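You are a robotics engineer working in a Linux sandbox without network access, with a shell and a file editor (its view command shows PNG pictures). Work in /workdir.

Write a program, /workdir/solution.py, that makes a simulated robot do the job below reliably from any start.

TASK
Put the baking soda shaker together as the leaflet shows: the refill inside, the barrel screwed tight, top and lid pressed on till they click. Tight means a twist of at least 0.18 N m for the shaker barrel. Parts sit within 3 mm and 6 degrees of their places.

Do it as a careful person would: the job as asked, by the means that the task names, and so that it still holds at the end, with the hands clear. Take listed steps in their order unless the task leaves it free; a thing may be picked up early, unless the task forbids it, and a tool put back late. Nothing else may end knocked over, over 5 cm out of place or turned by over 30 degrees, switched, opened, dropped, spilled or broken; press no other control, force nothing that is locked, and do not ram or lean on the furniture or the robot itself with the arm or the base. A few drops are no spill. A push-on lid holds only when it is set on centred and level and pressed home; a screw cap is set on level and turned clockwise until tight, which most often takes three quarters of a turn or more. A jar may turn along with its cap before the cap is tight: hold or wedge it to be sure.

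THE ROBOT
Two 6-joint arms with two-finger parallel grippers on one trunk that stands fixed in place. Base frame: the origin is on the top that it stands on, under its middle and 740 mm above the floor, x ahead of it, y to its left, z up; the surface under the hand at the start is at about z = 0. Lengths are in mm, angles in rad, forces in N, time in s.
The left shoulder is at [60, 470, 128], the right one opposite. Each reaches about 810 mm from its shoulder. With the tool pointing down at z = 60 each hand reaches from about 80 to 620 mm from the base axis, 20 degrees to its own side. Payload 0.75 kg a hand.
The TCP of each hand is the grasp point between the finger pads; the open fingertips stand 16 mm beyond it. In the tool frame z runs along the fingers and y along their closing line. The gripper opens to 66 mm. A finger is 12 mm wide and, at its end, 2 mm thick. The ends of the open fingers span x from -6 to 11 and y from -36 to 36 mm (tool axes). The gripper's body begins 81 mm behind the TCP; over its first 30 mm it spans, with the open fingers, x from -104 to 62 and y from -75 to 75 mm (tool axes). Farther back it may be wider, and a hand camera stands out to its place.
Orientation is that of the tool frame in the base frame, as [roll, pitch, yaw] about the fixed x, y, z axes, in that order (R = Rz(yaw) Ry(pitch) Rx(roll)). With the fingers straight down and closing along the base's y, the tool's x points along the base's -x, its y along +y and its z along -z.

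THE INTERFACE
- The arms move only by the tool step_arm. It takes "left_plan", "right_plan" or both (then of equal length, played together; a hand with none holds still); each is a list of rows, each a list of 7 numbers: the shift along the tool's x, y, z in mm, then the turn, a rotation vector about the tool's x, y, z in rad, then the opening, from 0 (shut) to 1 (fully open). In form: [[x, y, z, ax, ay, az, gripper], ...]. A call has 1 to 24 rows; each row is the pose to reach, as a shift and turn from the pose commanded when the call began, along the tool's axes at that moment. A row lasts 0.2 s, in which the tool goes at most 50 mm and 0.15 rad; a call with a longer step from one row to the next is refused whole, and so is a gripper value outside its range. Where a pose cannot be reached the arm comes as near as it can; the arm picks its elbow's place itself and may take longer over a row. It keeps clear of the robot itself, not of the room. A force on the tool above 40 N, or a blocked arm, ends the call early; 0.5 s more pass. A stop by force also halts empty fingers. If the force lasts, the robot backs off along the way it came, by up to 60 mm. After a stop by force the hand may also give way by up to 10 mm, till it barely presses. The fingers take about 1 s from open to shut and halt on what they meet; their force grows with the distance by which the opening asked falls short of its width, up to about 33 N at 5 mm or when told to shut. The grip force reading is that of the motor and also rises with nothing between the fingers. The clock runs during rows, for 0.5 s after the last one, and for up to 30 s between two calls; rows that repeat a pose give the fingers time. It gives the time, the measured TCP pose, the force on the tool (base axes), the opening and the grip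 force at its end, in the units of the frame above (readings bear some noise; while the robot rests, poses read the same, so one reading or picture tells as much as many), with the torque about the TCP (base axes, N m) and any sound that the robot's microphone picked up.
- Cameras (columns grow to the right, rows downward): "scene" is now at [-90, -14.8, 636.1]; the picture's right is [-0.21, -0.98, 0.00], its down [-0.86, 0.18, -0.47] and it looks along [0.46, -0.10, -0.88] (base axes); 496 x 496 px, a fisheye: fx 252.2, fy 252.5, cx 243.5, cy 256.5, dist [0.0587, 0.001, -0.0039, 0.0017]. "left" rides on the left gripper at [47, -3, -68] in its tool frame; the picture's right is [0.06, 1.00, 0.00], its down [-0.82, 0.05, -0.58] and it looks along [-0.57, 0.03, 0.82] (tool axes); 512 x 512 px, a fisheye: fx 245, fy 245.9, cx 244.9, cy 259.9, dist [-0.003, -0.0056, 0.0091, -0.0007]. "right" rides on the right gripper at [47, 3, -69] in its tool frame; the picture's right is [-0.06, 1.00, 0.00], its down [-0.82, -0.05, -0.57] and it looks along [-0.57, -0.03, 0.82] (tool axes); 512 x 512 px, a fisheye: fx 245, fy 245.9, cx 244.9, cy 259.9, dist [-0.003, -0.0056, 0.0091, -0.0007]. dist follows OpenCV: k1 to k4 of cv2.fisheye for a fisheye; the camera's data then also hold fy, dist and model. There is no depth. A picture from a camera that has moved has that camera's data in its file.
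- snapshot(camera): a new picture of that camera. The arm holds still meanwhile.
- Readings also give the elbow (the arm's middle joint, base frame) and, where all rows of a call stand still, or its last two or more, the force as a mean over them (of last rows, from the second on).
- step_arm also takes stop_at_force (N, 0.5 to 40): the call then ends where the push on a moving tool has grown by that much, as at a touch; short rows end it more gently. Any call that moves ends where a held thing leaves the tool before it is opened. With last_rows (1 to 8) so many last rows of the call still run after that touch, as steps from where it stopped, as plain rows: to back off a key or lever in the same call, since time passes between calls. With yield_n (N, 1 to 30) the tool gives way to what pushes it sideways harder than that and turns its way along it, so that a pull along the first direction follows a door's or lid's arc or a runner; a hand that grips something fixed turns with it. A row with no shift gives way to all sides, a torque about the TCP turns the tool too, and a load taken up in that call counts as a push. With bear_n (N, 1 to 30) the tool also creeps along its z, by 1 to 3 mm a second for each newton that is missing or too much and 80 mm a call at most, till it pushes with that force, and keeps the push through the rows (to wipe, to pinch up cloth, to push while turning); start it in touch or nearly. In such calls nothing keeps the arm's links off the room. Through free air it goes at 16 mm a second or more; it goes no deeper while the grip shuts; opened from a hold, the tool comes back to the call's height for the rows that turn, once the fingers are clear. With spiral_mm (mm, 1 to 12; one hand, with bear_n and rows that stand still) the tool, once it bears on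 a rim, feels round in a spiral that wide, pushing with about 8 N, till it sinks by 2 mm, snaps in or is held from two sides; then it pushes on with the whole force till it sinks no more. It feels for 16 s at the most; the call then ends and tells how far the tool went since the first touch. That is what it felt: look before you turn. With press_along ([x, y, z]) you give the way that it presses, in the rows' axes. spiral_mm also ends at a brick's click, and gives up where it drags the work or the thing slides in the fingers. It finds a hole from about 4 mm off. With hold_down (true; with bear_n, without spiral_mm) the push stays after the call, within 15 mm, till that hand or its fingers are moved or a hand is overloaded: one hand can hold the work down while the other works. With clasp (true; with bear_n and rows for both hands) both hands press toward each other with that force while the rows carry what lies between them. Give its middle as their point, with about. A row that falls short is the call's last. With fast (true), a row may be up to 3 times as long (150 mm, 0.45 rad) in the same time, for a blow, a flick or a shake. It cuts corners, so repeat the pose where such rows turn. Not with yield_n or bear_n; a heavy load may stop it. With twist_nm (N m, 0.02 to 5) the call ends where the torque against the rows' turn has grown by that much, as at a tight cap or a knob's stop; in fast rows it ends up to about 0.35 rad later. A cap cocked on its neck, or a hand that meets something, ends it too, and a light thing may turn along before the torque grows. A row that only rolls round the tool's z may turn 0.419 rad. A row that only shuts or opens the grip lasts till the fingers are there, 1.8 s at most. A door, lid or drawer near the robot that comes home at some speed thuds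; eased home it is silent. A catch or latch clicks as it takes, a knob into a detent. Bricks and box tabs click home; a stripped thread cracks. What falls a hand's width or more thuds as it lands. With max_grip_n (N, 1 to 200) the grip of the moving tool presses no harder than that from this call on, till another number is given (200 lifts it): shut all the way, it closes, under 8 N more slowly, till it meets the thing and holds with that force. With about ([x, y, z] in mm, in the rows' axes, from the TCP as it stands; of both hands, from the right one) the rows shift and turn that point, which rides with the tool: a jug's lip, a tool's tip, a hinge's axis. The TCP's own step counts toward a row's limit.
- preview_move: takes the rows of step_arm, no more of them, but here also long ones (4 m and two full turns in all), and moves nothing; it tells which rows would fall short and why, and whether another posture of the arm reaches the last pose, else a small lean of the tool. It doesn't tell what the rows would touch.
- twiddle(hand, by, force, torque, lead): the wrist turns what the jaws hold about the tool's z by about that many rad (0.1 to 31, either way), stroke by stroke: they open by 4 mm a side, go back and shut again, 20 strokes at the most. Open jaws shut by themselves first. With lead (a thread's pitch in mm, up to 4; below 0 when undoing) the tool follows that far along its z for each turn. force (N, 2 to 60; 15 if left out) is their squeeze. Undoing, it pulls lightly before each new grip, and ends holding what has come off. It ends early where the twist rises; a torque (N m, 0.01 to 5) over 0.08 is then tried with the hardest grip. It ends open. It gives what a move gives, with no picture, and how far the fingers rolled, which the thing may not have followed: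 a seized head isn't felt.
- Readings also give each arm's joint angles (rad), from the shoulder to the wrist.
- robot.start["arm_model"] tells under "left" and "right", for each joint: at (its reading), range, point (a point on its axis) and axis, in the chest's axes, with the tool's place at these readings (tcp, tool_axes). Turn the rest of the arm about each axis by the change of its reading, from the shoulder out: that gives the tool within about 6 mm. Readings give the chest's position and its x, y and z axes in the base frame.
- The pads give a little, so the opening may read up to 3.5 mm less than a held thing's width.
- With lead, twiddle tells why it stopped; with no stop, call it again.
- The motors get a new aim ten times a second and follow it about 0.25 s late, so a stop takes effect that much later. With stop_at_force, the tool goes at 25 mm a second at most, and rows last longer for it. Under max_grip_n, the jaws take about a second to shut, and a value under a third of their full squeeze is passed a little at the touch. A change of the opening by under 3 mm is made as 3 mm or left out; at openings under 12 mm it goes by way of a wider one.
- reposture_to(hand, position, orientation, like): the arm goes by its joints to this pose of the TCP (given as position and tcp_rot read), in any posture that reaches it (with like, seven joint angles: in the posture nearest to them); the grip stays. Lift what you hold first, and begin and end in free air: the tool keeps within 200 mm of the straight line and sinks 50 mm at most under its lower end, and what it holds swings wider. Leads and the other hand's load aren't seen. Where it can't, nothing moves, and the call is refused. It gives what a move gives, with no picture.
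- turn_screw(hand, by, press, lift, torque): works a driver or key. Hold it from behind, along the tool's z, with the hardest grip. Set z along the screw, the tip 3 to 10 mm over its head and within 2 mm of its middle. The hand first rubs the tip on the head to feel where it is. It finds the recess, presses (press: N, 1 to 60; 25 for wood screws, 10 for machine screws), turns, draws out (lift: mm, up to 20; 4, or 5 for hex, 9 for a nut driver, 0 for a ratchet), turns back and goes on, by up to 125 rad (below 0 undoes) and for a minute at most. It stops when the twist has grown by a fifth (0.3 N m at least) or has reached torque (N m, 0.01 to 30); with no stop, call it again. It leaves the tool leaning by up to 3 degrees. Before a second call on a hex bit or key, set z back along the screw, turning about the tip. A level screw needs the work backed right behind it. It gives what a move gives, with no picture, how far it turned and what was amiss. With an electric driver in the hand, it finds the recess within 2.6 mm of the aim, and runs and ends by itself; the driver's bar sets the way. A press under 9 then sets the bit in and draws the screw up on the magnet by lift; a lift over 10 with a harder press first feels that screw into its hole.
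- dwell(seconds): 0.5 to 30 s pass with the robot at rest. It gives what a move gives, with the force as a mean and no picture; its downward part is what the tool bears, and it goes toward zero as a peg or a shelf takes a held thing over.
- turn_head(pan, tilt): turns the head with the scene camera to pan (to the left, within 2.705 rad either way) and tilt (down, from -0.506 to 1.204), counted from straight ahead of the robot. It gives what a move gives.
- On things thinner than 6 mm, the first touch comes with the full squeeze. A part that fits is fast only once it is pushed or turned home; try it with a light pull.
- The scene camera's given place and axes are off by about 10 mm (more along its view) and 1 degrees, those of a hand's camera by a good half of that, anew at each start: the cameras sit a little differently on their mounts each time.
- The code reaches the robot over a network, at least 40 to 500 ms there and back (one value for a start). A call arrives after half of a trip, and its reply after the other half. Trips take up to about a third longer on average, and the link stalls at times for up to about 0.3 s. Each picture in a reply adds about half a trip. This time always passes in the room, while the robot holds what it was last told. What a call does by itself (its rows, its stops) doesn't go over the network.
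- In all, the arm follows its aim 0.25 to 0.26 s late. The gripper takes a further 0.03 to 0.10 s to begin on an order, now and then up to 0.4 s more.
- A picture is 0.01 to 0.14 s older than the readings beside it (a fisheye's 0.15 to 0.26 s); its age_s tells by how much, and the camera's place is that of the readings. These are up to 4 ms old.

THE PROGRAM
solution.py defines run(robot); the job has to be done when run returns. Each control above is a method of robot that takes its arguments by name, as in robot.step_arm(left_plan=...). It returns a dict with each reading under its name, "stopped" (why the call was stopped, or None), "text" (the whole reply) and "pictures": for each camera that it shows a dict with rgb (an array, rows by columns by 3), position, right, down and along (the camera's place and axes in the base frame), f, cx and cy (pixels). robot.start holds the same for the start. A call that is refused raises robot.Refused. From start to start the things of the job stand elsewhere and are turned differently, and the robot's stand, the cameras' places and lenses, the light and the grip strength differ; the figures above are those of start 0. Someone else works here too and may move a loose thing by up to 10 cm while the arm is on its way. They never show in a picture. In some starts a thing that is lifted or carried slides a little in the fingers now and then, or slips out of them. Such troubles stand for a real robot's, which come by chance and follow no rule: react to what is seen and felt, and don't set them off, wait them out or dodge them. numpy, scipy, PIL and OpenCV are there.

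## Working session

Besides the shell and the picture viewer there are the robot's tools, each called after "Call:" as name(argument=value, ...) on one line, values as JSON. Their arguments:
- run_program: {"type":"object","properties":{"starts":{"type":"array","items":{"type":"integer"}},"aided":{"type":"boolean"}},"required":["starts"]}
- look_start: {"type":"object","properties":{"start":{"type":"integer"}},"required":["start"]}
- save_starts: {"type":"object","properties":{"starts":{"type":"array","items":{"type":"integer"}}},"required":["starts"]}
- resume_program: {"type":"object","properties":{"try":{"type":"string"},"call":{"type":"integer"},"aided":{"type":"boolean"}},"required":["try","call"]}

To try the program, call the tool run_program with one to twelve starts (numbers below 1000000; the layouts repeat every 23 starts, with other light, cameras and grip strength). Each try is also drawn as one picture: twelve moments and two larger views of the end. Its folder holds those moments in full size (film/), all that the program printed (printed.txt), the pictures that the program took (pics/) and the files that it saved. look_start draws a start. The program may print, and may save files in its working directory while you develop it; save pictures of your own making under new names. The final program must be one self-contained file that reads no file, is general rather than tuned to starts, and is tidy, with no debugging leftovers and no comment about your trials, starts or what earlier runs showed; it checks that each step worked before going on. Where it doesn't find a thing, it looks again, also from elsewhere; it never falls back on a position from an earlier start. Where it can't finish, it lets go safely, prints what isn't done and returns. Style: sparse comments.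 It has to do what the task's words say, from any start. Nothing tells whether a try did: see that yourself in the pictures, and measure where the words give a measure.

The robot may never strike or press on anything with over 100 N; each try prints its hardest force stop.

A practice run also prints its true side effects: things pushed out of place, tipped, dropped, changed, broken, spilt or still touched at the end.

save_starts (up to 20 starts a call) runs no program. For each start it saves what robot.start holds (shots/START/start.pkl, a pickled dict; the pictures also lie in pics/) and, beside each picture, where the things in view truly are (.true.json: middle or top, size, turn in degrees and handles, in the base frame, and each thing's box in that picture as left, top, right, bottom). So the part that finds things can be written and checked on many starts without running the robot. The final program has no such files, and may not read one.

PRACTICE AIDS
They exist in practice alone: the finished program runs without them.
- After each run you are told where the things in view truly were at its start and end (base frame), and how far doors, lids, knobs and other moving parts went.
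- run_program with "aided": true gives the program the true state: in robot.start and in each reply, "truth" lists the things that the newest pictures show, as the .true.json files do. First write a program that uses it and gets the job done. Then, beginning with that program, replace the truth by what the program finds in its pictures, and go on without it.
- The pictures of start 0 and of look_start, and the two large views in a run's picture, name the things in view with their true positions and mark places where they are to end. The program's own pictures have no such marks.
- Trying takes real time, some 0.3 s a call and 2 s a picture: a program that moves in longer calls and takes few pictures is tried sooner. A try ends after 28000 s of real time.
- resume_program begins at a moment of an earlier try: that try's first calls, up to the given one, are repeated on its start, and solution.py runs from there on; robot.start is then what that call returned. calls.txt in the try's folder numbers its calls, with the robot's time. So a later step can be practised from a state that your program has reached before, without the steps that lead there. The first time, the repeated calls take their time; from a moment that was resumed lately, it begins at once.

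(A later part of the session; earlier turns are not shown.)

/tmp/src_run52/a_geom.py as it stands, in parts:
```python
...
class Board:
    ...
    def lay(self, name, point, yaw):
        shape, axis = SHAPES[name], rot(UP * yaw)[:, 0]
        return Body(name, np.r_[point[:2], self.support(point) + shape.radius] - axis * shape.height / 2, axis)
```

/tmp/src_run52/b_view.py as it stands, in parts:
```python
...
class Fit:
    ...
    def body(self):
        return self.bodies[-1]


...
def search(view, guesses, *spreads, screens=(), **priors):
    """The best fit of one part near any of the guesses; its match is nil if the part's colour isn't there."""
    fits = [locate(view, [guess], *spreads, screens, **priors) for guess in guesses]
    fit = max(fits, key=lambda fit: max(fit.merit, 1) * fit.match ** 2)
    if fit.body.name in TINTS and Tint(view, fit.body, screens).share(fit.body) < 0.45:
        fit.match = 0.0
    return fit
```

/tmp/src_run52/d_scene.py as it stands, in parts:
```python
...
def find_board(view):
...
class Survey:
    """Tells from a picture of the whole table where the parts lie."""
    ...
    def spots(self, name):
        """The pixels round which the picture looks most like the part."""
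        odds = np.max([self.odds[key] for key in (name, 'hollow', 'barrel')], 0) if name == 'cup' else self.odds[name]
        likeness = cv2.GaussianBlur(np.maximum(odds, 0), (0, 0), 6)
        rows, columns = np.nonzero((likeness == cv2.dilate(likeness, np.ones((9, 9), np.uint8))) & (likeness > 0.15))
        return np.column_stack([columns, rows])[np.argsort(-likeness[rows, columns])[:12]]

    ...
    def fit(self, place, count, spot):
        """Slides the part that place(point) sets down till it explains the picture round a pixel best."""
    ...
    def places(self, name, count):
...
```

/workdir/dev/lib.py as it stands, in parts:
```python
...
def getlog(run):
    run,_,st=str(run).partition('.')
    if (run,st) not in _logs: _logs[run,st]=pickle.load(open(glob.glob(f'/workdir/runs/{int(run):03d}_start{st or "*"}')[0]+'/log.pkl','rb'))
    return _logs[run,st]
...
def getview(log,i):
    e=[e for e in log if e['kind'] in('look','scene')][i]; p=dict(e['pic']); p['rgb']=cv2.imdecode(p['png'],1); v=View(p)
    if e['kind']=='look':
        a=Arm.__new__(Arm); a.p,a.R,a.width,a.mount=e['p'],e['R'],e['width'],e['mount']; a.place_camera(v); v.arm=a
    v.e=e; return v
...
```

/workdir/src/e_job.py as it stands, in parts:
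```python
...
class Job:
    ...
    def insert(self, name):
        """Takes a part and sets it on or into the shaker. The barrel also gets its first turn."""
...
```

```bash
cd /workdir && cat src/b_view.py && cat src/c_arm.py
```

```text
class View:
    """A fisheye picture with its camera's pose."""

    def __init__(self, picture):
        self.rgb = picture['rgb']
        self.focal = np.array([picture['f'], picture['fy']])
        self.centre = np.array([picture['cx'], picture['cy']])
        self.dist = np.array(picture['dist'])
        self.eye = np.array(picture['position'], float)
        self.R = rot(rotvec(np.array([picture['right'], picture['down'], picture['along']]).T))
        self.image = cv2.GaussianBlur(self.rgb.astype(np.float32), (0, 0), 0.7)
        self.floor = 0.15 * np.percentile(self.image, 70)
        dark = cv2.GaussianBlur(self.image.max(2), (0, 0), 1.5) < 9
        rows, columns = np.indices(dark.shape)
        dark &= np.hypot(columns - self.centre[0], rows - self.centre[1]) > 235
        self.blind = cv2.dilate(dark.astype(np.uint8), np.ones((13, 13), np.uint8))
        self.blind[[0, 1, 2, -3, -2, -1]] = self.blind[:, [0, 1, 2, -3, -2, -1]] = 1
        self.fingers = None
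        self.maps = None

    def stretch(self, theta):
        return 1 + np.polyval([*self.dist[::-1], 0], theta * theta)

    def pixel(self, points):
        X = (points - self.eye) @ self.R
        r = np.hypot(X[..., 0], X[..., 1]) + 1e-9
        theta = np.arctan2(r, X[..., 2])
        return self.centre + self.focal * X[..., :2] * (theta * self.stretch(theta) / r)[..., None]

    def ray(self, pixels):
        m = (np.asarray(pixels, float) - self.centre) / self.focal
        r = norm(m) + 1e-9
        theta = r
        for _ in range(8):
            theta = r / self.stretch(theta)
        return np.concatenate([m * (np.sin(theta) / r)[..., None], np.cos(theta)[..., None]], -1) @ self.R.T

    def sample(self, pixels, image=None):
        image = self.image if image is None else image
        flat = pixels.reshape(-1, 2).astype(np.float32)
        grid = np.concatenate([flat, np.zeros((1024 - len(flat) % 1024, 2), np.float32)]).reshape(-1, 1024, 2)
        values = cv2.remap(image, grid, None, cv2.INTER_LINEAR, borderMode=cv2.BORDER_REPLICATE)
        return values.reshape((-1,) + image.shape[2:])[:len(flat)].reshape(pixels.shape[:-1] + image.shape[2:])

    def sees(self, points):
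        pixels = self.pixel(points)
        seen = self.sample(pixels, self.blind) == 0
        if self.fingers:
            mask, tcp, closing, width = self.fingers
            seen &= (self.sample(pixels, mask) == 0) | (abs((points - tcp) @ closing) < width / 2 - 1.5)
        return seen

    def normals(self, points, tangents):
        pixels = self.pixel(points)
        t = unit(self.pixel(points + 0.05 * tangents) - pixels)
        return pixels, t[:, ::-1] * [1, -1]

    def slopes(self, points, normals):
        """Pixels along the normals for each mm that the points move."""
        here = self.pixel(points)
        return np.stack([((self.pixel(points + 0.01 * e) - here) * normals).sum(1) / 0.01 for e in np.eye(3)], 1)

    def nearest_edges(self, pixels, normals, reach, image=None):
        """Offset and contrast of the likeliest smooth edge along each normal; a grey image must brighten along it."""
        offsets = np.arange(-int(2 * reach + 2), int(2 * reach + 2) + 0.1, 0.5)
        steps = np.r_[offsets[0] - 0.5, offsets, offsets[-1] + 0.5]
        line = pixels[:, None] + steps[:, None] * normals[:, None]
        along = 1.5 * (normals[:, ::-1] * [1, -1])[:, None]
        strip = self.sample(np.stack([line - along, line, line + along]), image).mean(0)
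        change, level = strip[:, 2:] - strip[:, :-2], strip[:, 1:-1]
        i = np.arange(len(pixels))
        if image is None:
            linked = (norm(np.diff(pixels, axis=0)) < 12) & ((normals[1:] * normals[:-1]).sum(1) > 0.9)
            trio = change[np.stack([i - np.r_[False, linked], i, i + np.r_[linked, False]])]
            mean = trio.mean(0)
            change, level = norm(mean) - 0.8 * norm(trio - mean).mean(0), level.mean(-1)
        change = np.maximum(change, 0)
        contrast = change / (level + self.floor)
        peak = (change[:, 1:-1] >= change[:, :-2]) & (change[:, 1:-1] > change[:, 2:])
        merit = peak * np.sqrt(np.minimum(contrast[:, 1:-1], 0.25)) * np.exp(-0.5 * (offsets[1:-1] / reach) ** 2)
        k = merit.argmax(1) + 1
        a, b, c = change[i, k - 1], change[i, k], change[i, k + 1]
        found = merit.max(1) > 0
        return found * (offsets[k] + 0.25 * (a - c) / np.minimum(a - 2 * b + c, -1e-6)), found * contrast[i, k]

    def align(self, points, tangents, step):
        """Moves the camera till a dark outline whose place is known fits the picture; gives the share that fits."""
        eye, R, grey = self.eye, self.R, self.image.mean(2)
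        soft = cv2.GaussianBlur(np.log(grey + 10), (0, 0), 2)
        normals = self.normals(points, tangents)[1]
        line = np.arange(-14, 15) * step
        shifts = np.stack(np.meshgrid(line[2:-2], line[4:-4], line), -1).reshape(-1, 3)
        pixels = self.pixel(points[::2] - shifts[:, None])
        rise = self.sample(pixels + 3 * normals[::2], soft) - self.sample(pixels - 3 * normals[::2], soft)
        self.eye = eye + shifts[np.minimum(rise, 0.8).mean(1).argmax()]
        hold = np.diag([0.008] * 3 + [2500] * 3)
        for reach in (4, 3, 2, 1.5, 1, 1):
            pixels, normals = self.normals(points, tangents)
            offsets, contrast = self.nearest_edges(pixels, normals, reach, grey)
            slopes = self.slopes(points, normals)
            J = -np.hstack([slopes, np.cross(points - self.eye, slopes)])
            JW = J.T * (np.clip(contrast / 0.1, 0, 1) / (1 + (2 * offsets / reach) ** 2))
            change = np.linalg.solve(JW @ J + hold, JW @ offsets - hold @ np.r_[self.eye - eye, rotvec(self.R @ R.T)])
            self.eye, self.R = self.eye + change[:3], rot(change[3:]) @ self.R
        return np.mean((abs(offsets) < 0.6) & (contrast > 0.05))

    def edge_sums(self, pixels, normals, weights, reach):
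        """Mean contrast across an outline for each shift of it by up to reach pixels."""
        if self.maps is None:
            gx, gy = (cv2.Sobel(self.image, cv2.CV_32F, i, 1 - i, scale=1 / 8) for i in (1, 0))
            level = cv2.GaussianBlur(self.image.mean(2), (0, 0), 1.5) + self.floor
            xx, xy, yy = ((a * b).sum(2) / level ** 2 for a, b in ((gx, gx), (gx, gy), (gy, gy)))
            maps = []
            for t in np.arange(8) * np.pi / 8:
                c, s = float(np.cos(t)), float(np.sin(t))
                contrast = np.sqrt(np.clip(xx * c * c + 2 * xy * c * s + yy * s * s, 0, 0.01))
                maps.append(cv2.GaussianBlur(contrast * (1 - self.blind), (0, 0), 0.9))
            self.maps = np.pad(maps - 0.7 * np.roll(maps, 4, 0), ((0, 0), (150, 150), (150, 150)))
        turns = np.round(np.arctan2(normals[:, 1], normals[:, 0]) * 8 / np.pi).astype(int) % 8
        total = np.zeros((2 * reach + 1,) * 2, np.float32)
        for k, (x, y), w in zip(turns, np.round(pixels).astype(int) + 150, weights.tolist()):
            total += w * self.maps[k, y - reach:y + reach + 1, x - reach:x + reach + 1]
        return total / (weights.sum() + 5)


def visible_edges(view, body, others, count=90):
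    points, tangents, weights = body.outline(view.eye, count)
    seen = view.sees(points)
    for other in others:
        if other is not body:
            seen &= ~other.hides(points, view.eye, 0.1)
    return points[seen], tangents[seen], weights[seen]


def spread(bodies, shift, tilt, own=None, R=np.eye(3), pivot=None):
    """Covariance of poses: a shared shift (mm) and tilt (degrees) along R, and each body's own (side, height, tilt)."""
    pivot = bodies[-1].top if pivot is None else pivot
    link = np.zeros((6 * len(bodies), 6))
    private = np.zeros((6 * len(bodies),) * 2)
    for i, body in enumerate(bodies):
        link[6 * i:6 * i + 6] = np.eye(6)
        link[6 * i:6 * i + 3, 3:] = np.cross(np.eye(3), body.middle - pivot).T
        side, height, lean = own[i] if own else (0.01, 0.01, 0.01)
        axial = np.outer(body.axis, body.axis)
        private[6 * i:6 * i + 3, 6 * i:6 * i + 3] = side ** 2 * (np.eye(3) - axial) + height ** 2 * axial
        private[6 * i + 3:6 * i + 6, 6 * i + 3:6 * i + 6] = np.radians(lean) ** 2 * np.eye(3)
    root = link @ np.kron(np.eye(2), R) * np.r_[np.broadcast_to(shift, 3), np.radians(np.broadcast_to(tilt, 3))]
    return root @ root.T + private


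COARSE = (2.5, 2, 1.5, 1.2, 1, 0.8, 0.8)
FINE = (1.5, 1.5, 1.2, 1, 0.8, 0.8)


@dataclass
class Fit:
    bodies: list
    match: float
    merit: float

    @property
    def body(self):
        return self.bodies[-1]


def shares(pixels, normals):
    """Less than one where outlines run over the same edge in the picture."""
    apart = pixels[:, None] - pixels
    aside = (apart * normals[:, None]).sum(-1)
    near = np.exp(-(apart * apart).sum(-1) / 50) * (abs(aside) < 1.3) * (abs(normals @ normals.T) > 0.9)
    i = np.arange(len(pixels))
    return (near * (abs(i[:, None] - i) < 7)).sum(1) / near.sum(1)


def refine(view, bodies, expected, cov, screens=(), reaches=COARSE):
    """Fits the bodies' edges to the picture, held near the expected poses."""
    stiffness = np.linalg.inv(cov)
    for reach in reaches:
        edges = [visible_edges(view, body, [*bodies, *screens]) for body in bodies]
        points, tangents, weights = (np.concatenate(column) for column in zip(*edges))
        if len(points) < 10:
            return Fit(expected, 0.0, -np.inf)
        owner = np.repeat(np.arange(len(bodies)), [len(edge[0]) for edge in edges])
        pixels, normals = view.normals(points, tangents)
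        offsets, contrast = view.nearest_edges(pixels, normals, reach)
        strength = weights * np.clip((contrast - 0.006) / 0.035, 0, 1)
        slopes = view.slopes(points, normals)
        J = np.zeros((len(points), len(bodies), 6))
        middles = np.array([body.middle for body in bodies])[owner]
        J[np.arange(len(points)), owner] = np.hstack([slopes, np.cross(points - middles, slopes)])
        J = J.reshape(len(points), -1)
        JW = J.T * (2 * strength / reach ** 2 / (1 + (2 * offsets / reach) ** 2))
        off = np.concatenate([[*(b.middle - e.middle), *np.cross(e.axis, b.axis)] for b, e in zip(bodies, expected)])
        step = np.linalg.solve(JW @ J + stiffness, JW @ offsets - stiffness @ off)
        bodies = [b.moved(x[:3], rot(x[3:]), b.middle) for b, x in zip(bodies, step.reshape(-1, 6))]
    share = shares(pixels, normals)
    hits, total = (share * strength * np.exp(-0.5 * (offsets / 0.6) ** 2)).sum(), share @ weights
    return Fit(bodies, hits / (total + 5), hits - 0.2 * total - 0.7 * off @ stiffness @ off)


def locate(view, expected, shift, tilt, screens=(), keep=4, **priors):
    """Searches for bodies that lie within about twice shift (mm) and tilt (degrees) of the expected poses."""
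    cov = spread(expected, shift, tilt, **priors)
    shift, tilt = np.max(shift), np.max(tilt)
    pivot = expected[-1].top
    sight, far = unit(pivot - view.eye), norm(pivot - view.eye)
    reach = int(np.clip(2.2 * shift * view.focal[0] / far, 3, 110))
    u = unit(np.cross(expected[-1].axis, sight))
    v = np.cross(expected[-1].axis, u)
    leans = [np.zeros(3)]
    for ring in np.arange(3.0, min(1.6 * tilt, 10) + 0.1, 3.0):
        turns = np.linspace(0, 2 * np.pi, 6, endpoint=False) + ring
        leans += [np.radians(ring) * (np.cos(t) * u + np.sin(t) * v) for t in turns]
    steps = int(min(2 * shift, 24) / (0.022 * far))
    shifts = np.arange(-reach, reach + 1) * far / view.focal[0] / shift
    penalty = 0.0006 * (shifts[:, None] ** 2 + shifts ** 2)
    guesses = []
    for lean in leans:
        for depth in np.arange(-steps, steps + 1) * 0.022 * far:
            bodies = [b.moved(depth * sight, rot(lean), pivot) for b in expected]
            edges = [visible_edges(view, b, [*bodies, *screens], 48) for b in bodies]
            points, tangents, weights = (np.concatenate(column) for column in zip(*edges))
            if len(points) > 10:
                sums = view.edge_sums(*view.normals(points, tangents), weights, reach) - penalty
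                row, column = np.unravel_index(sums.argmax(), sums.shape)
                turn = swing(sight, view.ray(view.pixel(pivot) + [column - reach, row - reach]))
                guesses.append((sums.max(), [b.moved(0, turn, view.eye) for b in bodies]))
    guesses.sort(key=lambda guess: -guess[0])
    starts = [expected] + [bodies for _, bodies in guesses[:keep]]
    best = max((refine(view, bodies, expected, cov, screens) for bodies in starts), key=lambda fit: fit.merit)
    for lean in np.radians([3.0, 1.5] if tilt < 2.5 else [6.0, 3.0, 1.5]):
        starts = [[b.moved(0, rot(lean * way), best.body.top) for b in best.bodies] for way in (u, -u, v, -v)]
        fits = [refine(view, bodies, expected, cov, screens, FINE) for bodies in starts]
        best = max([best, *fits], key=lambda fit: fit.merit)
    TRACE('fit', view=view, bodies=best.bodies, matches=[best.match], expected=expected, screens=list(screens), shift=shift, tilt=tilt, cov=cov)  #dbg
    return best


# The mix of log red, green and blue that marks a part, and by how much it has to exceed that of the grey fingers.
TINTS = {'seal': ((1, -1, 0), 0.44), 'top': ((-1, 1, 0), 0.25), 'lid': ((0, 1, -1), 0.3)}


class Tint:
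    """Where a picture has the colour of a part, in the neighbourhood of that part."""

    def __init__(self, view, body, screens=()):
        mix, level = TINTS[body.name]
        turns = np.linspace(-1, 1, 110) * (body.shape.radius + 18) / norm(body.middle - view.eye)
        sight = unit(body.middle - view.eye)
        u = unit(np.cross(sight, view.R[:, 1]))
        rays = (sight + turns[:, None, None] * u + turns[:, None] * np.cross(sight, u)).reshape(-1, 3)
        self.eye, self.rays = view.eye, rays[view.sees(view.eye + 1000 * rays)]
        fingers = (cv2.erode(view.fingers[0], np.ones((15, 15), np.uint8)) > 0) & (view.blind == 0)
        colours = np.log((view.sample(view.pixel(self.eye + self.rays)) + 8) / view.image[fingers].mean(0))
        self.values = np.clip((colours @ mix - level) / 0.15, -1, 1)
        self.depths = np.min([np.full(len(self.rays), 1e4)] + [other.cast(self.eye, self.rays) for other in screens], 0)

    def under(self, body):
        return self.values[body.cast(self.eye, self.rays) < self.depths]

    def share(self, body):
        values = self.under(body)
        return (values > 0).sum() / (len(values) + 10)


def fit_tints(tints, guesses):
    """The pose, from the best guess on, in which a part covers most of its colour in all the pictures."""
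    def merit(body):
        return sum(tint.under(body).sum() for tint in tints)
    body = max(guesses, key=merit)
    steps = np.vstack([np.zeros(5), np.eye(5), -np.eye(5)]) * [0.5, 0.5, 1, 0.03, 0.03]
    for size in (2, 2, 1, 1, 1, 1, 0.5, 0.5, 0.5, 0.5):
        body = max((body.moved(step[:3], rot([*step[3:], 0]), body.middle) for step in size * steps), key=merit)
    return body


def search(view, guesses, *spreads, screens=(), **priors):
    """The best fit of one part near any of the guesses; its match is nil if the part's colour isn't there."""
    fits = [locate(view, [guess], *spreads, screens, **priors) for guess in guesses]
    fit = max(fits, key=lambda fit: max(fit.merit, 1) * fit.match ** 2)
    if fit.body.name in TINTS and Tint(view, fit.body, screens).share(fit.body) < 0.45:
        fit.match = 0.0
    return fit


class Failed(Exception):
    pass


class Dropped(Failed):
    pass


# Edges of one finger in the tool frame, with y counted from the half opening: far edge, tip, outer edge.
FINGER_EDGES = np.array([[[-1.1, -0.06, 15.9], [-22.5, 5.97, -42.0]],
                         [[7.0, -0.07, 16.4], [-1.5, -0.07, 16.2]],
                         [[8.9, 2.67, 15.3], [16.8, 20.2, -24.3]]])
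JOINTS = [0, 1, 3, 4, 5, 6]
SAG = np.array([0.0, -14.0, -12.0, 0.0, 1.0, 0.0]) / 1000
STICK = np.array([3.5, 11.0, 9.0, 3.0, 5.0, 2.5]) / 1000
SLACK = np.array([5.0, 10.0]) / 1000
STIFFNESS = 300e3
# Likely errors of an arm's readings: six joint offsets, shift and tilt of the tool, shift of the base.
ERRORS = np.array([0.01, 0.012, 0.012, 0.045, 0.035, 0.06, 0.4, 0.4, 0.004, 0.004, 6.0, 6.0, 2.0])
NOMINAL = np.zeros(len(ERRORS))


def finger_edges(width):
    points, tangents = [], []
    for side in (1, -1):
        for (a, b), count, outward in zip(FINGER_EDGES, (24, 8, 18), (-1, -1, 1)):
            points.append((np.linspace(a, b, count) + [0, width / 2, 0]) * [1, side, 1])
            tangents.append(np.tile(unit(b - a) * [1, side, 1] * side * outward, (count, 1)))
    return np.concatenate(points), np.concatenate(tangents)


class Arm:
    """One arm, with a model of its joints that is corrected by what its camera sees."""

    def __init__(self, robot, side):
        self.robot, self.side = robot, side
        self.sign = 1 if side == 'left' else -1
        model, chest = robot.start['arm_model'][side], np.array(robot.start['chest position'])
        self.q0 = np.array(model['at'])[JOINTS]
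        self.limits = np.array(model['range'])[JOINTS]
        self.pivots = np.array(model['point'])[JOINTS] + chest
        self.axes = unit(np.array(model['axis'])[JOINTS])
        self.tool0 = np.array(model['tcp']) + chest, rot(rotvec(np.array(model['tool_axes']).T))
        self.shoulder = self.pivots[1]
        self.errors, self.trim, self.stick = NOMINAL, np.zeros(6), STICK
        self.grip = 1.0
        self.heard = ''
        self.mount, self.tuned = None, False
        self.home = np.array([300.0, 470.0 * self.sign, 230.0])
        self.read(robot.start)
        self.aim = self.reading

    def forward(self, q, errors=None):
        errors = self.errors if errors is None else errors
        R, t, axes, pivots = np.eye(3), errors[10:], [], []
        for axis, pivot, turn in zip(self.axes, self.pivots, rot(self.axes * (q + errors[:6] - self.q0)[:, None])):
            axes.append(R @ axis)
            pivots.append(R @ pivot + t)
            t, R = t + R @ (pivot - turn @ pivot), R @ turn
        p, R, axes = R @ self.tool0[0] + t, R @ self.tool0[1], np.array(axes)
        p = p + R[:, :2] @ errors[6:8]
        return p, R @ rot([*errors[8:10], 0]), np.vstack([np.cross(axes, p - np.array(pivots)).T, axes.T])

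    def inverse(self, p, R, q, errors=None):
        for _ in range(30):
            p_now, R_now, J = self.forward(q, errors)
            miss = np.r_[p - p_now, rotvec(R @ R_now.T)]
            if norm(miss[:3]) + 300 * norm(miss[3:]) < 0.005:
                return q
            step = np.linalg.lstsq(J, miss, rcond=None)[0]
            q = q + step * min(1, 0.3 / abs(step).max())
        return None

    def bearing(self, p):
        return np.arctan2(p[1] - self.shoulder[1], p[0] - self.shoulder[0])

    def allows(self, q, margin=0.1):
        return q is not None and (abs(q - self.limits.mean(1)) < np.ptp(self.limits, axis=1) / 2 - margin).all() \
            and q[2] > 0.3 + margin and q[4] > 0.2 + margin

    def posture(self, p, R, margin=0.15):
        """Joint angles for a pose in the usual elbow-up posture, or None if it is out of reach."""
        bearing = self.bearing(p - 200 * R[:, 2])
        roll = rotvec(R @ (swing(-UP, R[:, 2]) @ downward(bearing)).T) @ -R[:, 2]
        aside = self.sign * (R[:, 2] @ rot(UP * bearing)[:, 1])
        q = self.inverse(p, R, np.array([-self.sign * bearing, 0.1, 1.6, 1.8 * aside, 1.4, self.sign * roll]))
        if q is not None:
            q = (q + np.pi) % (2 * np.pi) - np.pi
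        return q if self.allows(q, margin) else None

    def read(self, reply):
        self.reply = reply
        turn = Rotation.from_euler('xyz', reply[self.side + '_tcp_rot'])
        self.reading = np.array(reply[self.side + '_position']), turn.as_matrix()
        self.width = reply[self.side + '_width']
        self.force = np.array(reply[self.side + '_ft_force'])
        self.torque = np.array(reply[self.side + '_ft_torque'])
        q = np.array(reply[self.side + '_joint angles'])[JOINTS]
        exact = self.inverse(*self.reading, q, NOMINAL)
        self.q = q if exact is None else exact
        self.p, self.R, _ = self.forward(self.q)
        self.heard += ' '.join(line for line in reply['text'].split('\n') if line.startswith('heard'))

    def lead(self, q, way=0, push=0):
        """The commanded pose that brings the joints to q against weight and friction, pushing down with push."""
        p, _, J = self.forward(q)
        load = np.ones(6)
        load[1] = norm((p - self.shoulder)[:2]) / 450
        return self.forward(q + load * (SAG + way * self.stick) + self.trim - push * J[2] / STIFFNESS, NOMINAL)[:2]

    def play(self, poses, **options):
        """Sends commanded poses; False if the call ended early."""
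        for first in range(0, len(poses), 24):
            p0, R0 = self.aim
            part = poses[first:first + 24]
            rows = [[*map(float, R0.T @ (p - p0)), *map(float, rotvec(R0.T @ R)), self.grip] for p, R in part]
            reply = self.robot.step_arm(**{self.side + '_plan': rows}, **options)
            self.read(reply)
            self.aim = part[-1]
            if reply['stopped'] or 'out of reach' in reply['text']:
                nearest = min(part, key=lambda pose: norm(rotvec(pose[1].T @ self.reading[1])))
                self.aim = nearest if 'twist_nm' in options and 'measured one' not in reply['text'] else self.reading
                if 'left the tool' in reply['text']:
                    raise Dropped('it slipped out of the fingers')
                return False
        return True

    def follow(self, path, pushes=0, rest=0, **options):
        """Plays a path of joint angles that begins at the present ones."""
        poses = [self.aim]
        ways = np.clip(np.diff(path, axis=0) * (len(path) - 1) / 0.001, -1, 1)
        for q, way, push in zip(path[1:], ways, np.broadcast_to(pushes, len(ways))):
            (p0, R0), (p, R) = poses[-1], self.lead(q, way, push)
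            shift, twist = p - p0, rotvec(R0.T @ R)
            count = int(max(norm(shift) / 49, norm(twist) / 0.148)) + 1
            poses += [(p0 + shift * k / count, R0 @ rot(twist * k / count)) for k in range(1, count + 1)]
        done = self.play(poses[1:] + poses[-1:] * rest, **options)
        TRACE('move', side=self.side, start=path[0], want=path[-1], got=self.q, way=way, push=push, err=self.p - self.forward(path[-1])[0], F=self.force)  #dbg
        return done

    def line(self, p, R, step=35.0, start=None, goal=None):
        """Joint angles along a straight line; given those at its end, the tool turns as the joints would turn it."""
        path = [self.q if start is None else start]
        p0, R0, _ = self.forward(path[0])
        twist = rotvec(R0.T @ R)
        turn = norm(twist) if goal is None else max(norm(twist), abs(goal - path[0])[[3, 5]].max())
        count = int(max(norm(p - p0) / step, turn / 0.11)) + 1
        for share in np.arange(1, count + 1) / count:
            R = R0 @ rot(twist * share) if goal is None else self.forward(path[0] + (goal - path[0]) * share)[1]
            path.append(self.inverse(p0 + (p - p0) * share, R, path[-1]))
            if not self.allows(path[-1], 0.0):
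                return None

    def move(self, p, R=None, step=35.0, lever=TIP, free=True):
        """Goes straight to a pose. The wrist stands in for turns of base and shoulder too small to beat friction."""
        R = self.R if R is None else R
        path = self.line(p, R, step)
        if path is None:
            raise Failed(f'the {self.side} hand cannot reach {np.round(p)}')
        spared = (self.q - path)[:, :2] * (abs(self.q - path)[:, :2].max(0) < SLACK)
        J = self.forward(path[-1])[2]
        J = J[:3] + np.cross(J[3:].T, lever * R[:, 2]).T
        path[:, :2] += spared
        path[:, 2:5] -= np.linalg.solve(J[:, 2:5], J[:, :2] @ spared.T).T
        if not self.follow(path, rest=int(norm(p - self.p) > 10 * (len(path) - 1))):
            raise Failed(f'the {self.side} hand was stopped')
        self.miss = path[-1] - self.q, np.sign(path[-1] - path[-2])
        if free:
            self.learn()

    def learn(self):
        """Adapts to what the last move, made in free air, fell short by."""
        miss, way = self.miss
        self.trim = np.clip(self.trim + 0.25 * miss, -0.02, 0.02)
        self.stick = np.clip(self.stick + 0.08 * way * miss, 0.5 * STICK, 2 * STICK)

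    def settle(self, p, R, side=0.7, height=2.0, tries=3, lever=TIP, **options):
        for _ in range(tries):
            self.move(p, R, lever=lever, **options)
            miss = R.T @ (p - self.p + lever * (R - self.R)[:, 2])
            if norm(miss[:2]) < side and abs(miss[2]) < height:
                break

    def jump(self, q):
        """Goes by the joints through free air, which also makes the commanded pose known again."""
        p, R = self.lead(q)
        euler = Rotation.from_matrix(R).as_euler('xyz')
        like = np.insert(q, 2, 0).tolist()
        self.read(self.robot.reposture_to(hand=self.side, position=p.tolist(), orientation=euler.tolist(), like=like))
        self.aim = p, R

    def tune(self, sightings, body):
        """Fits the errors of the readings to views of a body, each as joint angles and its pose in the tool frame."""
        def misses(x):
            rows = [x]
            for q, seen in sightings:
                p, R, _ = self.forward(q, x * ERRORS)
                rows += [(p + R @ seen.top - body.top) / [0.3, 0.3, 0.6], (R @ seen.axis - body.axis)[:2] / 0.012]
            return np.concatenate(rows)
        result = least_squares(misses, self.errors / ERRORS, loss='soft_l1', f_scale=1.5)
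        self.tuned = np.percentile(abs(result.fun), 80) < 3
        if self.tuned:
            self.errors = result.x * ERRORS
            self.p, self.R, _ = self.forward(self.q)
        SAY('tune', self.side, self.errors * np.where(ERRORS < 1, 1000, 1), '\n', result.fun[len(ERRORS):].reshape(-1, 5).T)  #dbg
        return self.tuned

    def set_grip(self, width, force=200):
        self.grip = float(np.clip(width / OPEN, 0, 1))
        for _ in range(4):
            before = self.width
            self.play([self.aim], max_grip_n=force)
            if abs(self.width - before) < 0.3 or abs(self.width - width) < 2:
                break

    def calibrate(self):
        """Finds the camera's place on the hand from the outline of the open fingers."""
        view = View(self.robot.snapshot(camera=self.side)['pictures'][self.side])
        view.eye, view.R = self.R.T @ (view.eye - self.p), self.R.T @ view.R
        if view.align(*finger_edges(self.width), 1.5) > 0.75:
            self.mount = view.eye, view.R
        return self.mount

    def look(self):
        view = View(self.robot.snapshot(camera=self.side)['pictures'][self.side])
        self.place_camera(view)
        TRACE('look', side=self.side, view=view, p=self.p, R=self.R, width=self.width, mount=self.mount, q=self.q, errors=self.errors)  #dbg
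        return view

    def place_camera(self, view):
        view.eye, view.R = self.p + self.R @ self.mount[0], self.R @ self.mount[1]
        mask = np.zeros(view.rgb.shape[:2], np.uint8)
        points = view.pixel(finger_edges(self.width)[0] @ self.R.T + self.p)
        for finger in (points[:50], points[50:]):
            far, tip, outer = finger[:24], finger[24:32], finger[32:]
            wide = np.sign(outer[-1, 0] - tip[0, 0]) * 400
            corners = [outer[-1] + [wide, -15], [outer[-1, 0] + wide, 600], [far[-1, 0], 600]]
            polygon = np.vstack([far[::-1], tip[::-1], outer, corners])
            cv2.fillPoly(mask, [np.round(polygon).astype(np.int32)], 1)
        view.fingers = cv2.dilate(mask, np.ones((7, 7), np.uint8)), self.p, self.R[:, 1], self.width

    def to_tool(self, body):
        return body.moved(-self.R.T @ self.p, self.R.T)

    def from_tool(self, body):
        return body.moved(self.p, self.R)
```

```bash
cd /workdir && python3 dev/show.py 52.113 79 80 81 90 && cat dev/show.py | head -60 && cat dev/lib.py
```

```text
# usage: show.py RUN idx idx ... [full] [raw]  -> /tmp/a.png with fits drawn
import sys; sys.path.insert(0,'/workdir/dev')
from lib import *
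log=getlog(sys.argv[1]); ims=[]; idx=[]
for a in sys.argv[2:]:
    if a[0].isdigit(): idx+=list(range(int(a.split('-')[0]),int(a.split('-')[-1])+1))
S=400 if len(idx)>6 else 560
for i in idx:
    v=getview(log,i); fits=[e for e in log if e['kind']=='fit' and e['index']==i]
    last={tuple(b[0] for b in e['bodies']):e for e in fits}
    bodies=[b for e in last.values() for b in B(e['bodies'])]
    ims.append(draw(v,[] if 'raw' in sys.argv else bodies,S,(0,0,512) if 'full' in sys.argv else None,f"v{i} "+' '.join('%.2f'%m for e in last.values() for m in e['matches'])))
grid(ims,cols=4 if len(idx)>6 else 3)
import glob,pickle,sys,json
for _f in sorted(glob.glob('/workdir/src/*.py')): exec(compile(open(_f).read(),_f,'exec'))
def TRACE(*a,**k): pass
def SAY(*a): print(*a)
np.set_printoptions(suppress=True,linewidth=200,precision=1)
NAMES={'shaker cup':'cup','baking soda refill':'refill','shaker seal':'seal','grip band':'band','lump sieve':'sieve','shaker barrel':'barrel','sprinkler top':'top','shaker lid':'lid','shaker board':'board','shaker leaflet':'leaflet'}
def getlog(run):
    run,_,st=str(run).partition('.')
    if (run,st) not in _logs: _logs[run,st]=pickle.load(open(glob.glob(f'/workdir/runs/{int(run):03d}_start{st or "*"}')[0]+'/log.pkl','rb'))
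    return _logs[run,st]
_logs={}
def getview(log,i):
    e=[e for e in log if e['kind'] in('look','scene')][i]; p=dict(e['pic']); p['rgb']=cv2.imdecode(p['png'],1); v=View(p)
    if e['kind']=='look':
        a=Arm.__new__(Arm); a.p,a.R,a.width,a.mount=e['p'],e['R'],e['width'],e['mount']; a.place_camera(v); v.arm=a
    v.e=e; return v
def B(l): return [Body(*x[:4]) if len(x)>3 and isinstance(x[3],bool) else Body(*x[:3]) for x in l]
def draw(v,bodies,S=500,box=None,text='',screens=()):
    pts=[v.pixel(visible_edges(v,b,[*bodies,*screens],60)[0]) for b in bodies]
    if box is None:
        P=np.concatenate(pts+[np.zeros((0,2))])
        if len(P)<2: box=(0,0,512)
        else: mid=(P.min(0)+P.max(0))/2; h=int((P.max(0)-P.min(0)).max()/2+14); box=(int(mid[0])-h,int(mid[1])-h,2*h)
    x0,y0,w=box; k=S/w; M=np.array([[k,0,(0.5-x0)*k-0.5],[0,k,(0.5-y0)*k-0.5]])
    im=cv2.warpAffine(v.rgb,M,(S,S),flags=cv2.INTER_CUBIC); im=(255*(im/255.)**0.75).astype(np.uint8)
    for p,col in zip(pts,[(255,0,255),(0,255,0),(0,80,255),(255,128,0),(0,255,255)]*4):
        for q in p@M[:,:2].T+M[:,2]: cv2.circle(im,(int(q[0]*16),int(q[1]*16)),15,col,-1,cv2.LINE_AA,4)
    cv2.putText(im,text,(4,16),0,0.5,(0,0,0),3); cv2.putText(im,text,(4,16),0,0.5,(255,255,0),1)
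    return im
def grid(ims,path='/tmp/a.png',cols=4):
    S=ims[0].shape[0]; cols=min(cols,len(ims)); rows=(len(ims)+cols-1)//cols; M=np.zeros((rows*S,cols*S,3),np.uint8)
    for i,im in enumerate(ims): M[i//cols*S:(i//cols+1)*S,i%cols*S:(i%cols+1)*S]=im
    cv2.imwrite(path,M[...,::-1])
def plot(series,title='',W=800,H=190):
    im=np.full((H,W,3),255,np.uint8); A=np.concatenate([np.asarray(s,float) for s in series]); lo,hi=A.min(),A.max(); hi+=1e-6; pad=0.08*(hi-lo); lo-=pad; hi+=pad
    st=10**np.floor(np.log10((hi-lo)/3)); st*=1 if (hi-lo)/st<9 else 2 if (hi-lo)/st<16 else 5
    Y=lambda y:(H*(hi-np.asarray(y,float))/(hi-lo))
    for g in np.arange(np.ceil(lo/st),hi/st)*st: cv2.line(im,(0,int(Y(g))),(W,int(Y(g))),(220,220,220)); cv2.putText(im,'%g'%round(g,4),(0,int(Y(g))),0,0.35,(0,0,0))
    for s,c in zip(series,[(0,0,0),(255,0,0),(0,0,255),(0,150,0)]):
        P=np.stack([np.linspace(25,W-5,len(s)),Y(s)],1).astype(np.int32); cv2.polylines(im,[P],False,c,1,cv2.LINE_AA)
        for p in P: cv2.circle(im,tuple(map(int,p)),2,c,-1)
    cv2.putText(im,title,(W-150,14),0,0.5,(0,0,0)); im[-1]=0; return im
```

View /tmp/a.png

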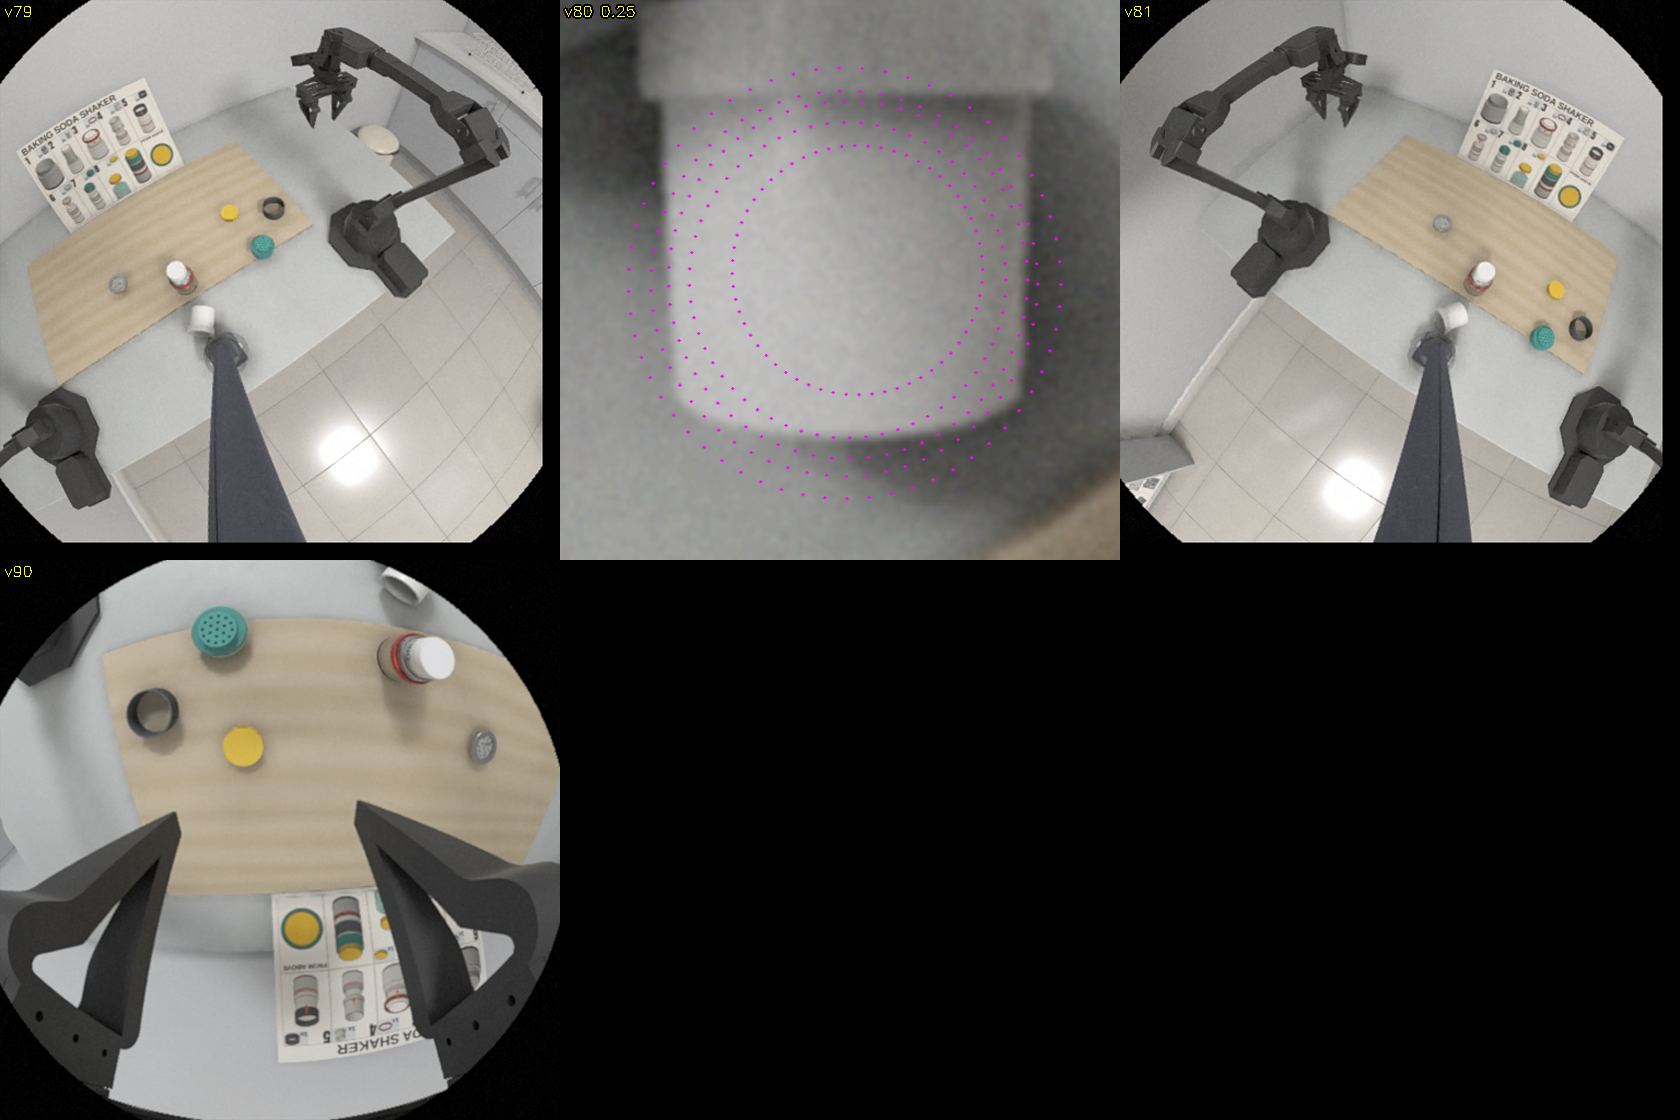

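```bash
cd /workdir && cat dev/ed.py && cat dev/chaos.py && cat > /tmp/t1.py <<'E'
import sys; sys.path.insert(0,'/workdir/dev')
from lib import *
import time
log=getlog('52.113')
for i in (79,81,82,83):
    v=getview(log,i); b=find_board(v)
    s=Survey(v,b,{'barrel'})
    for spot in s.spots('barrel')[:4]:
        fits=[s.fit(p,3,spot) for p in s.places('barrel',3)]
        print(i,spot,[round(float(f[0]),2) for f in fits], max(fits,key=lambda f:f[0])[2][0].middle)
v=getview(log,80)
t=time.time()
mid=np.array([103,-1,29.])
for yaw in np.arange(16)*np.pi/8:
    g=b.lay('barrel',mid,yaw); f=search(v,[g],8,4); print(round(np.degrees(yaw)),round(f.match,2),round(f.merit),f.body.middle,f.body.axis*100)
print(time.time()-t)
E
python3 /tmp/t1.py
```

```text
def sub(f,a,b,n=1):
    f='/workdir/'+f; s=open(f).read(); assert s.count(a)==n,(f,a,s.count(a)); open(f,'w').write(s.replace(a,b))
def between(f,a,b,new):
    f='/workdir/'+f; s=open(f).read(); assert s.count(a)==1,(a,s.count(a)); i=s.index(a); j=s.index(b,i); open(f,'w').write(s[:i]+new+s[j:])
g,v,c,d,e='src/a_geom.py','src/b_view.py','src/c_arm.py','src/d_scene.py','src/e_job.py'
# full job; each part is dropped once in mid-carry with some probability
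_pick, _follow = Job.pick, Arm.follow
_C = dict(rng=None, done=set(), job=None, armed=False)
def _new_pick(job, name):
    if _C['rng'] is None:
        s = job.robot.start; _C['rng'] = np.random.default_rng(int(abs(s['left_position'][0] * 10 + s['right_position'][2] * 1000)) + SEED)
    _pick(job, name)
    rng = _C['rng']
    if name in _C['done']: return
    _C['done'].add(name)
    if name == 'seal' or rng.random() > PROB or angle(job.held.axis, -UP) > 12: return
    arm = job.arm
    spot = job.free_spot(job.cup.foot if job.cup else job.site)
    mode = rng.random()
    if mode < FLIP and name not in ('band', 'refill'):
        SAY('CHAOS flip', name); job.hand_over(); job.set_aside(); job.fallen.add(name); del job.parts[name]
        raise Failed('chaos')
    tilt = rng.uniform(0.5, 1.0)
    for _ in range(30):
        axis = rot(UP * rng.uniform(0, 7)) @ rot([0, tilt, 0]) @ UP
        p, R = job.carry_pose(spot + rng.uniform(50, 80) * UP, axis, downward(arm.bearing(spot)))
        if arm.posture(p, R) is not None and job.room(p, R) > 10: break
    else: return
    SAY('CHAOS drop', name, np.degrees(tilt), p)
    job.travel(p, R); arm.set_grip(job.held.hold.opening)
    raise Dropped('chaos')
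Job.pick = _new_pick
SEED, PROB, FLIP = 0, 0.5, 0.35
79 [163 250] [1.03, 0.0, 0.7, 0.65, 0.53, 0.54, 0.78, 0.68, 0.54, 0.58, 0.67, 0.67, 0.55, 0.56, 0.78, 0.7, 0.53, 0.59, 0.75] [222.2  -2.9  38. ]
79 [107 258] [0.34, 0.0, 0.13, 0.21, 0.14, 0.05, 0.04, 0.21, 0.16, 0.1, 0.09, 0.13, 0.05, 0.09, 0.09, 0.19, 0.14, 0.08, 0.22] [280.6 136.8  38. ]
79 [180 282] [0.84, 0.0, 0.49, 0.48, 0.55, 0.41, 0.44, 0.39, 0.56, 0.59, 0.51, 0.49, 0.61, 0.51, 0.49, 0.4, 0.6, 0.51, 0.73] [103.5  -1.2  29. ]
79 [188 297] [0.84, 0.0, 0.49, 0.48, 0.55, 0.41, 0.44, 0.48, 0.56, 0.59, 0.5, 0.49, 0.61, 0.51, 0.49, 0.42, 0.6, 0.52, 0.73] [103.5  -1.2  29. ]
81 [332 250] [1.02, 0.0, 0.71, 0.58, 0.56, 0.74, 0.77, 0.61, 0.57, 0.62, 0.69, 0.62, 0.56, 0.7, 0.82, 0.62, 0.54, 0.64, 0.72] [223.3  -6.9  38. ]
81 [295 203] [0.36, 0.0, 0.21, 0.24, 0.12, 0.05, 0.09, 0.21, 0.09, 0.06, 0.08, 0.12, 0.06, 0.06, 0.14, 0.14, 0.09, -0.0, 0.26] [281.5 143.3  38. ]
81 [303 293] [0.82, 0.0, 0.44, 0.46, 0.56, 0.46, 0.42, 0.49, 0.56, 0.57, 0.51, 0.52, 0.72, 0.56, 0.45, 0.47, 0.54, 0.56, 0.73] [103.8  -1.9  29. ]
81 [312 283] [0.83, 0.0, 0.46, 0.46, 0.56, 0.46, 0.43, 0.49, 0.56, 0.57, 0.51, 0.52, 0.72, 0.56, 0.43, 0.47, 0.54, 0.55, 0.73] [103.8  -1.9  29. ]
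82 [162 249] [1.04, 0.0, 0.72, 0.67, 0.52, 0.56, 0.81, 0.7, 0.55, 0.63, 0.66, 0.68, 0.54, 0.58, 0.78, 0.75, 0.53, 0.63, 0.75] [222.4  -2.6  38. ]
82 [107 258] [0.37, 0.0, 0.12, 0.21, 0.15, 0.04, 0.05, 0.24, 0.16, 0.09, 0.09, 0.13, 0.1, 0.09, 0.1, 0.2, 0.14, 0.07, 0.22] [280.7 137.2  38. ]
82 [181 282] [0.81, 0.0, 0.48, 0.5, 0.58, 0.44, 0.49, 0.42, 0.6, 0.61, 0.51, 0.51, 0.66, 0.55, 0.54, 0.46, 0.64, 0.54, 0.71] [103.6  -1.   29. ]
82 [181 298] [0.81, 0.0, 0.48, 0.5, 0.58, 0.44, 0.49, 0.55, 0.6, 0.61, 0.51, 0.51, 0.66, 0.55, 0.54, 0.46, 0.63, 0.55, 0.73] [103.6  -1.   29. ]
83 [247 226] [1.03, 0.0, 0.71, 0.65, 0.58, 0.63, 0.76, 0.64, 0.55, 0.63, 0.67, 0.67, 0.56, 0.62, 0.76, 0.67, 0.56, 0.6, 0.76] [221.2  -3.7  38. ]
83 [194 204] [0.36, 0.0, 0.12, 0.19, 0.17, 0.07, 0.12, 0.22, 0.13, 0.07, 0.09, 0.04, 0.09, 0.1, 0.16, 0.2, 0.09, 0.04, 0.23] [283.  140.8  38. ]
83 [249 262] [0.81, 0.0, 0.45, 0.44, 0.53, 0.39, 0.28, 0.42, 0.57, 0.58, 0.47, 0.53, 0.66, 0.53, 0.46, 0.37, 0.55, 0.52, 0.73] [101.9  -0.8  29. ]
83 [249 277] [0.81, 0.0, 0.42, 0.45, 0.53, 0.39, 0.28, 0.42, 0.57, 0.58, 0.46, 0.54, 0.66, 0.53, 0.46, 0.37, 0.54, 0.52, 0.73] [101.9  -0.8  29. ]
0 0.31 15 [98.9 12.5 39.6] [99.7  3.3  6.3]
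22 0.34 16 [121.    5.4  13.9] [89.  45.4  3.5]
45 0.35 23 [101.   -3.8  30.6] [57.8 81.6 -0.6]
68 0.32 17 [99.9 -4.5 29.8] [52.9 84.6 -5.9]
90 0.29 11 [101.6  16.1  17.7] [-3.1 99.5  9.8]
112 0.23 4 [100.3  -1.2  34. ] [-26.8  96.3   1.4]
135 0.51 57 [107.2   0.5  27.5] [-81.4  57.8   5.2]
158 0.34 23 [110.   -1.   23.1] [-86.8  49.3  -5.1]
180 0.31 15 [111.6  12.2  43. ] [-99.2 -11.7  -4.5]
202 0.33 20 [118.    1.8  18.6] [-91.6 -39.7  -4.8]
225 0.36 28 [103.2  -0.3  23.9] [-70.2 -69.6  15.1]
247 0.38 29 [112.4   3.9  36.4] [-49.4 -86.7   6.5]
270 0.28 4 [102.2  17.2  26.1] [ -0.7 -97.8 -20.6]
292 0.31 16 [98.9  7.1 23.5] [ 46.9 -88.1  -6.8]
315 0.72 79 [96.   8.  29.6] [ 81.4 -57.6  -7.9]
338 0.7 75 [96.4  7.7 28.8] [ 81.7 -57.4  -5.9]
5.596961736679077
```

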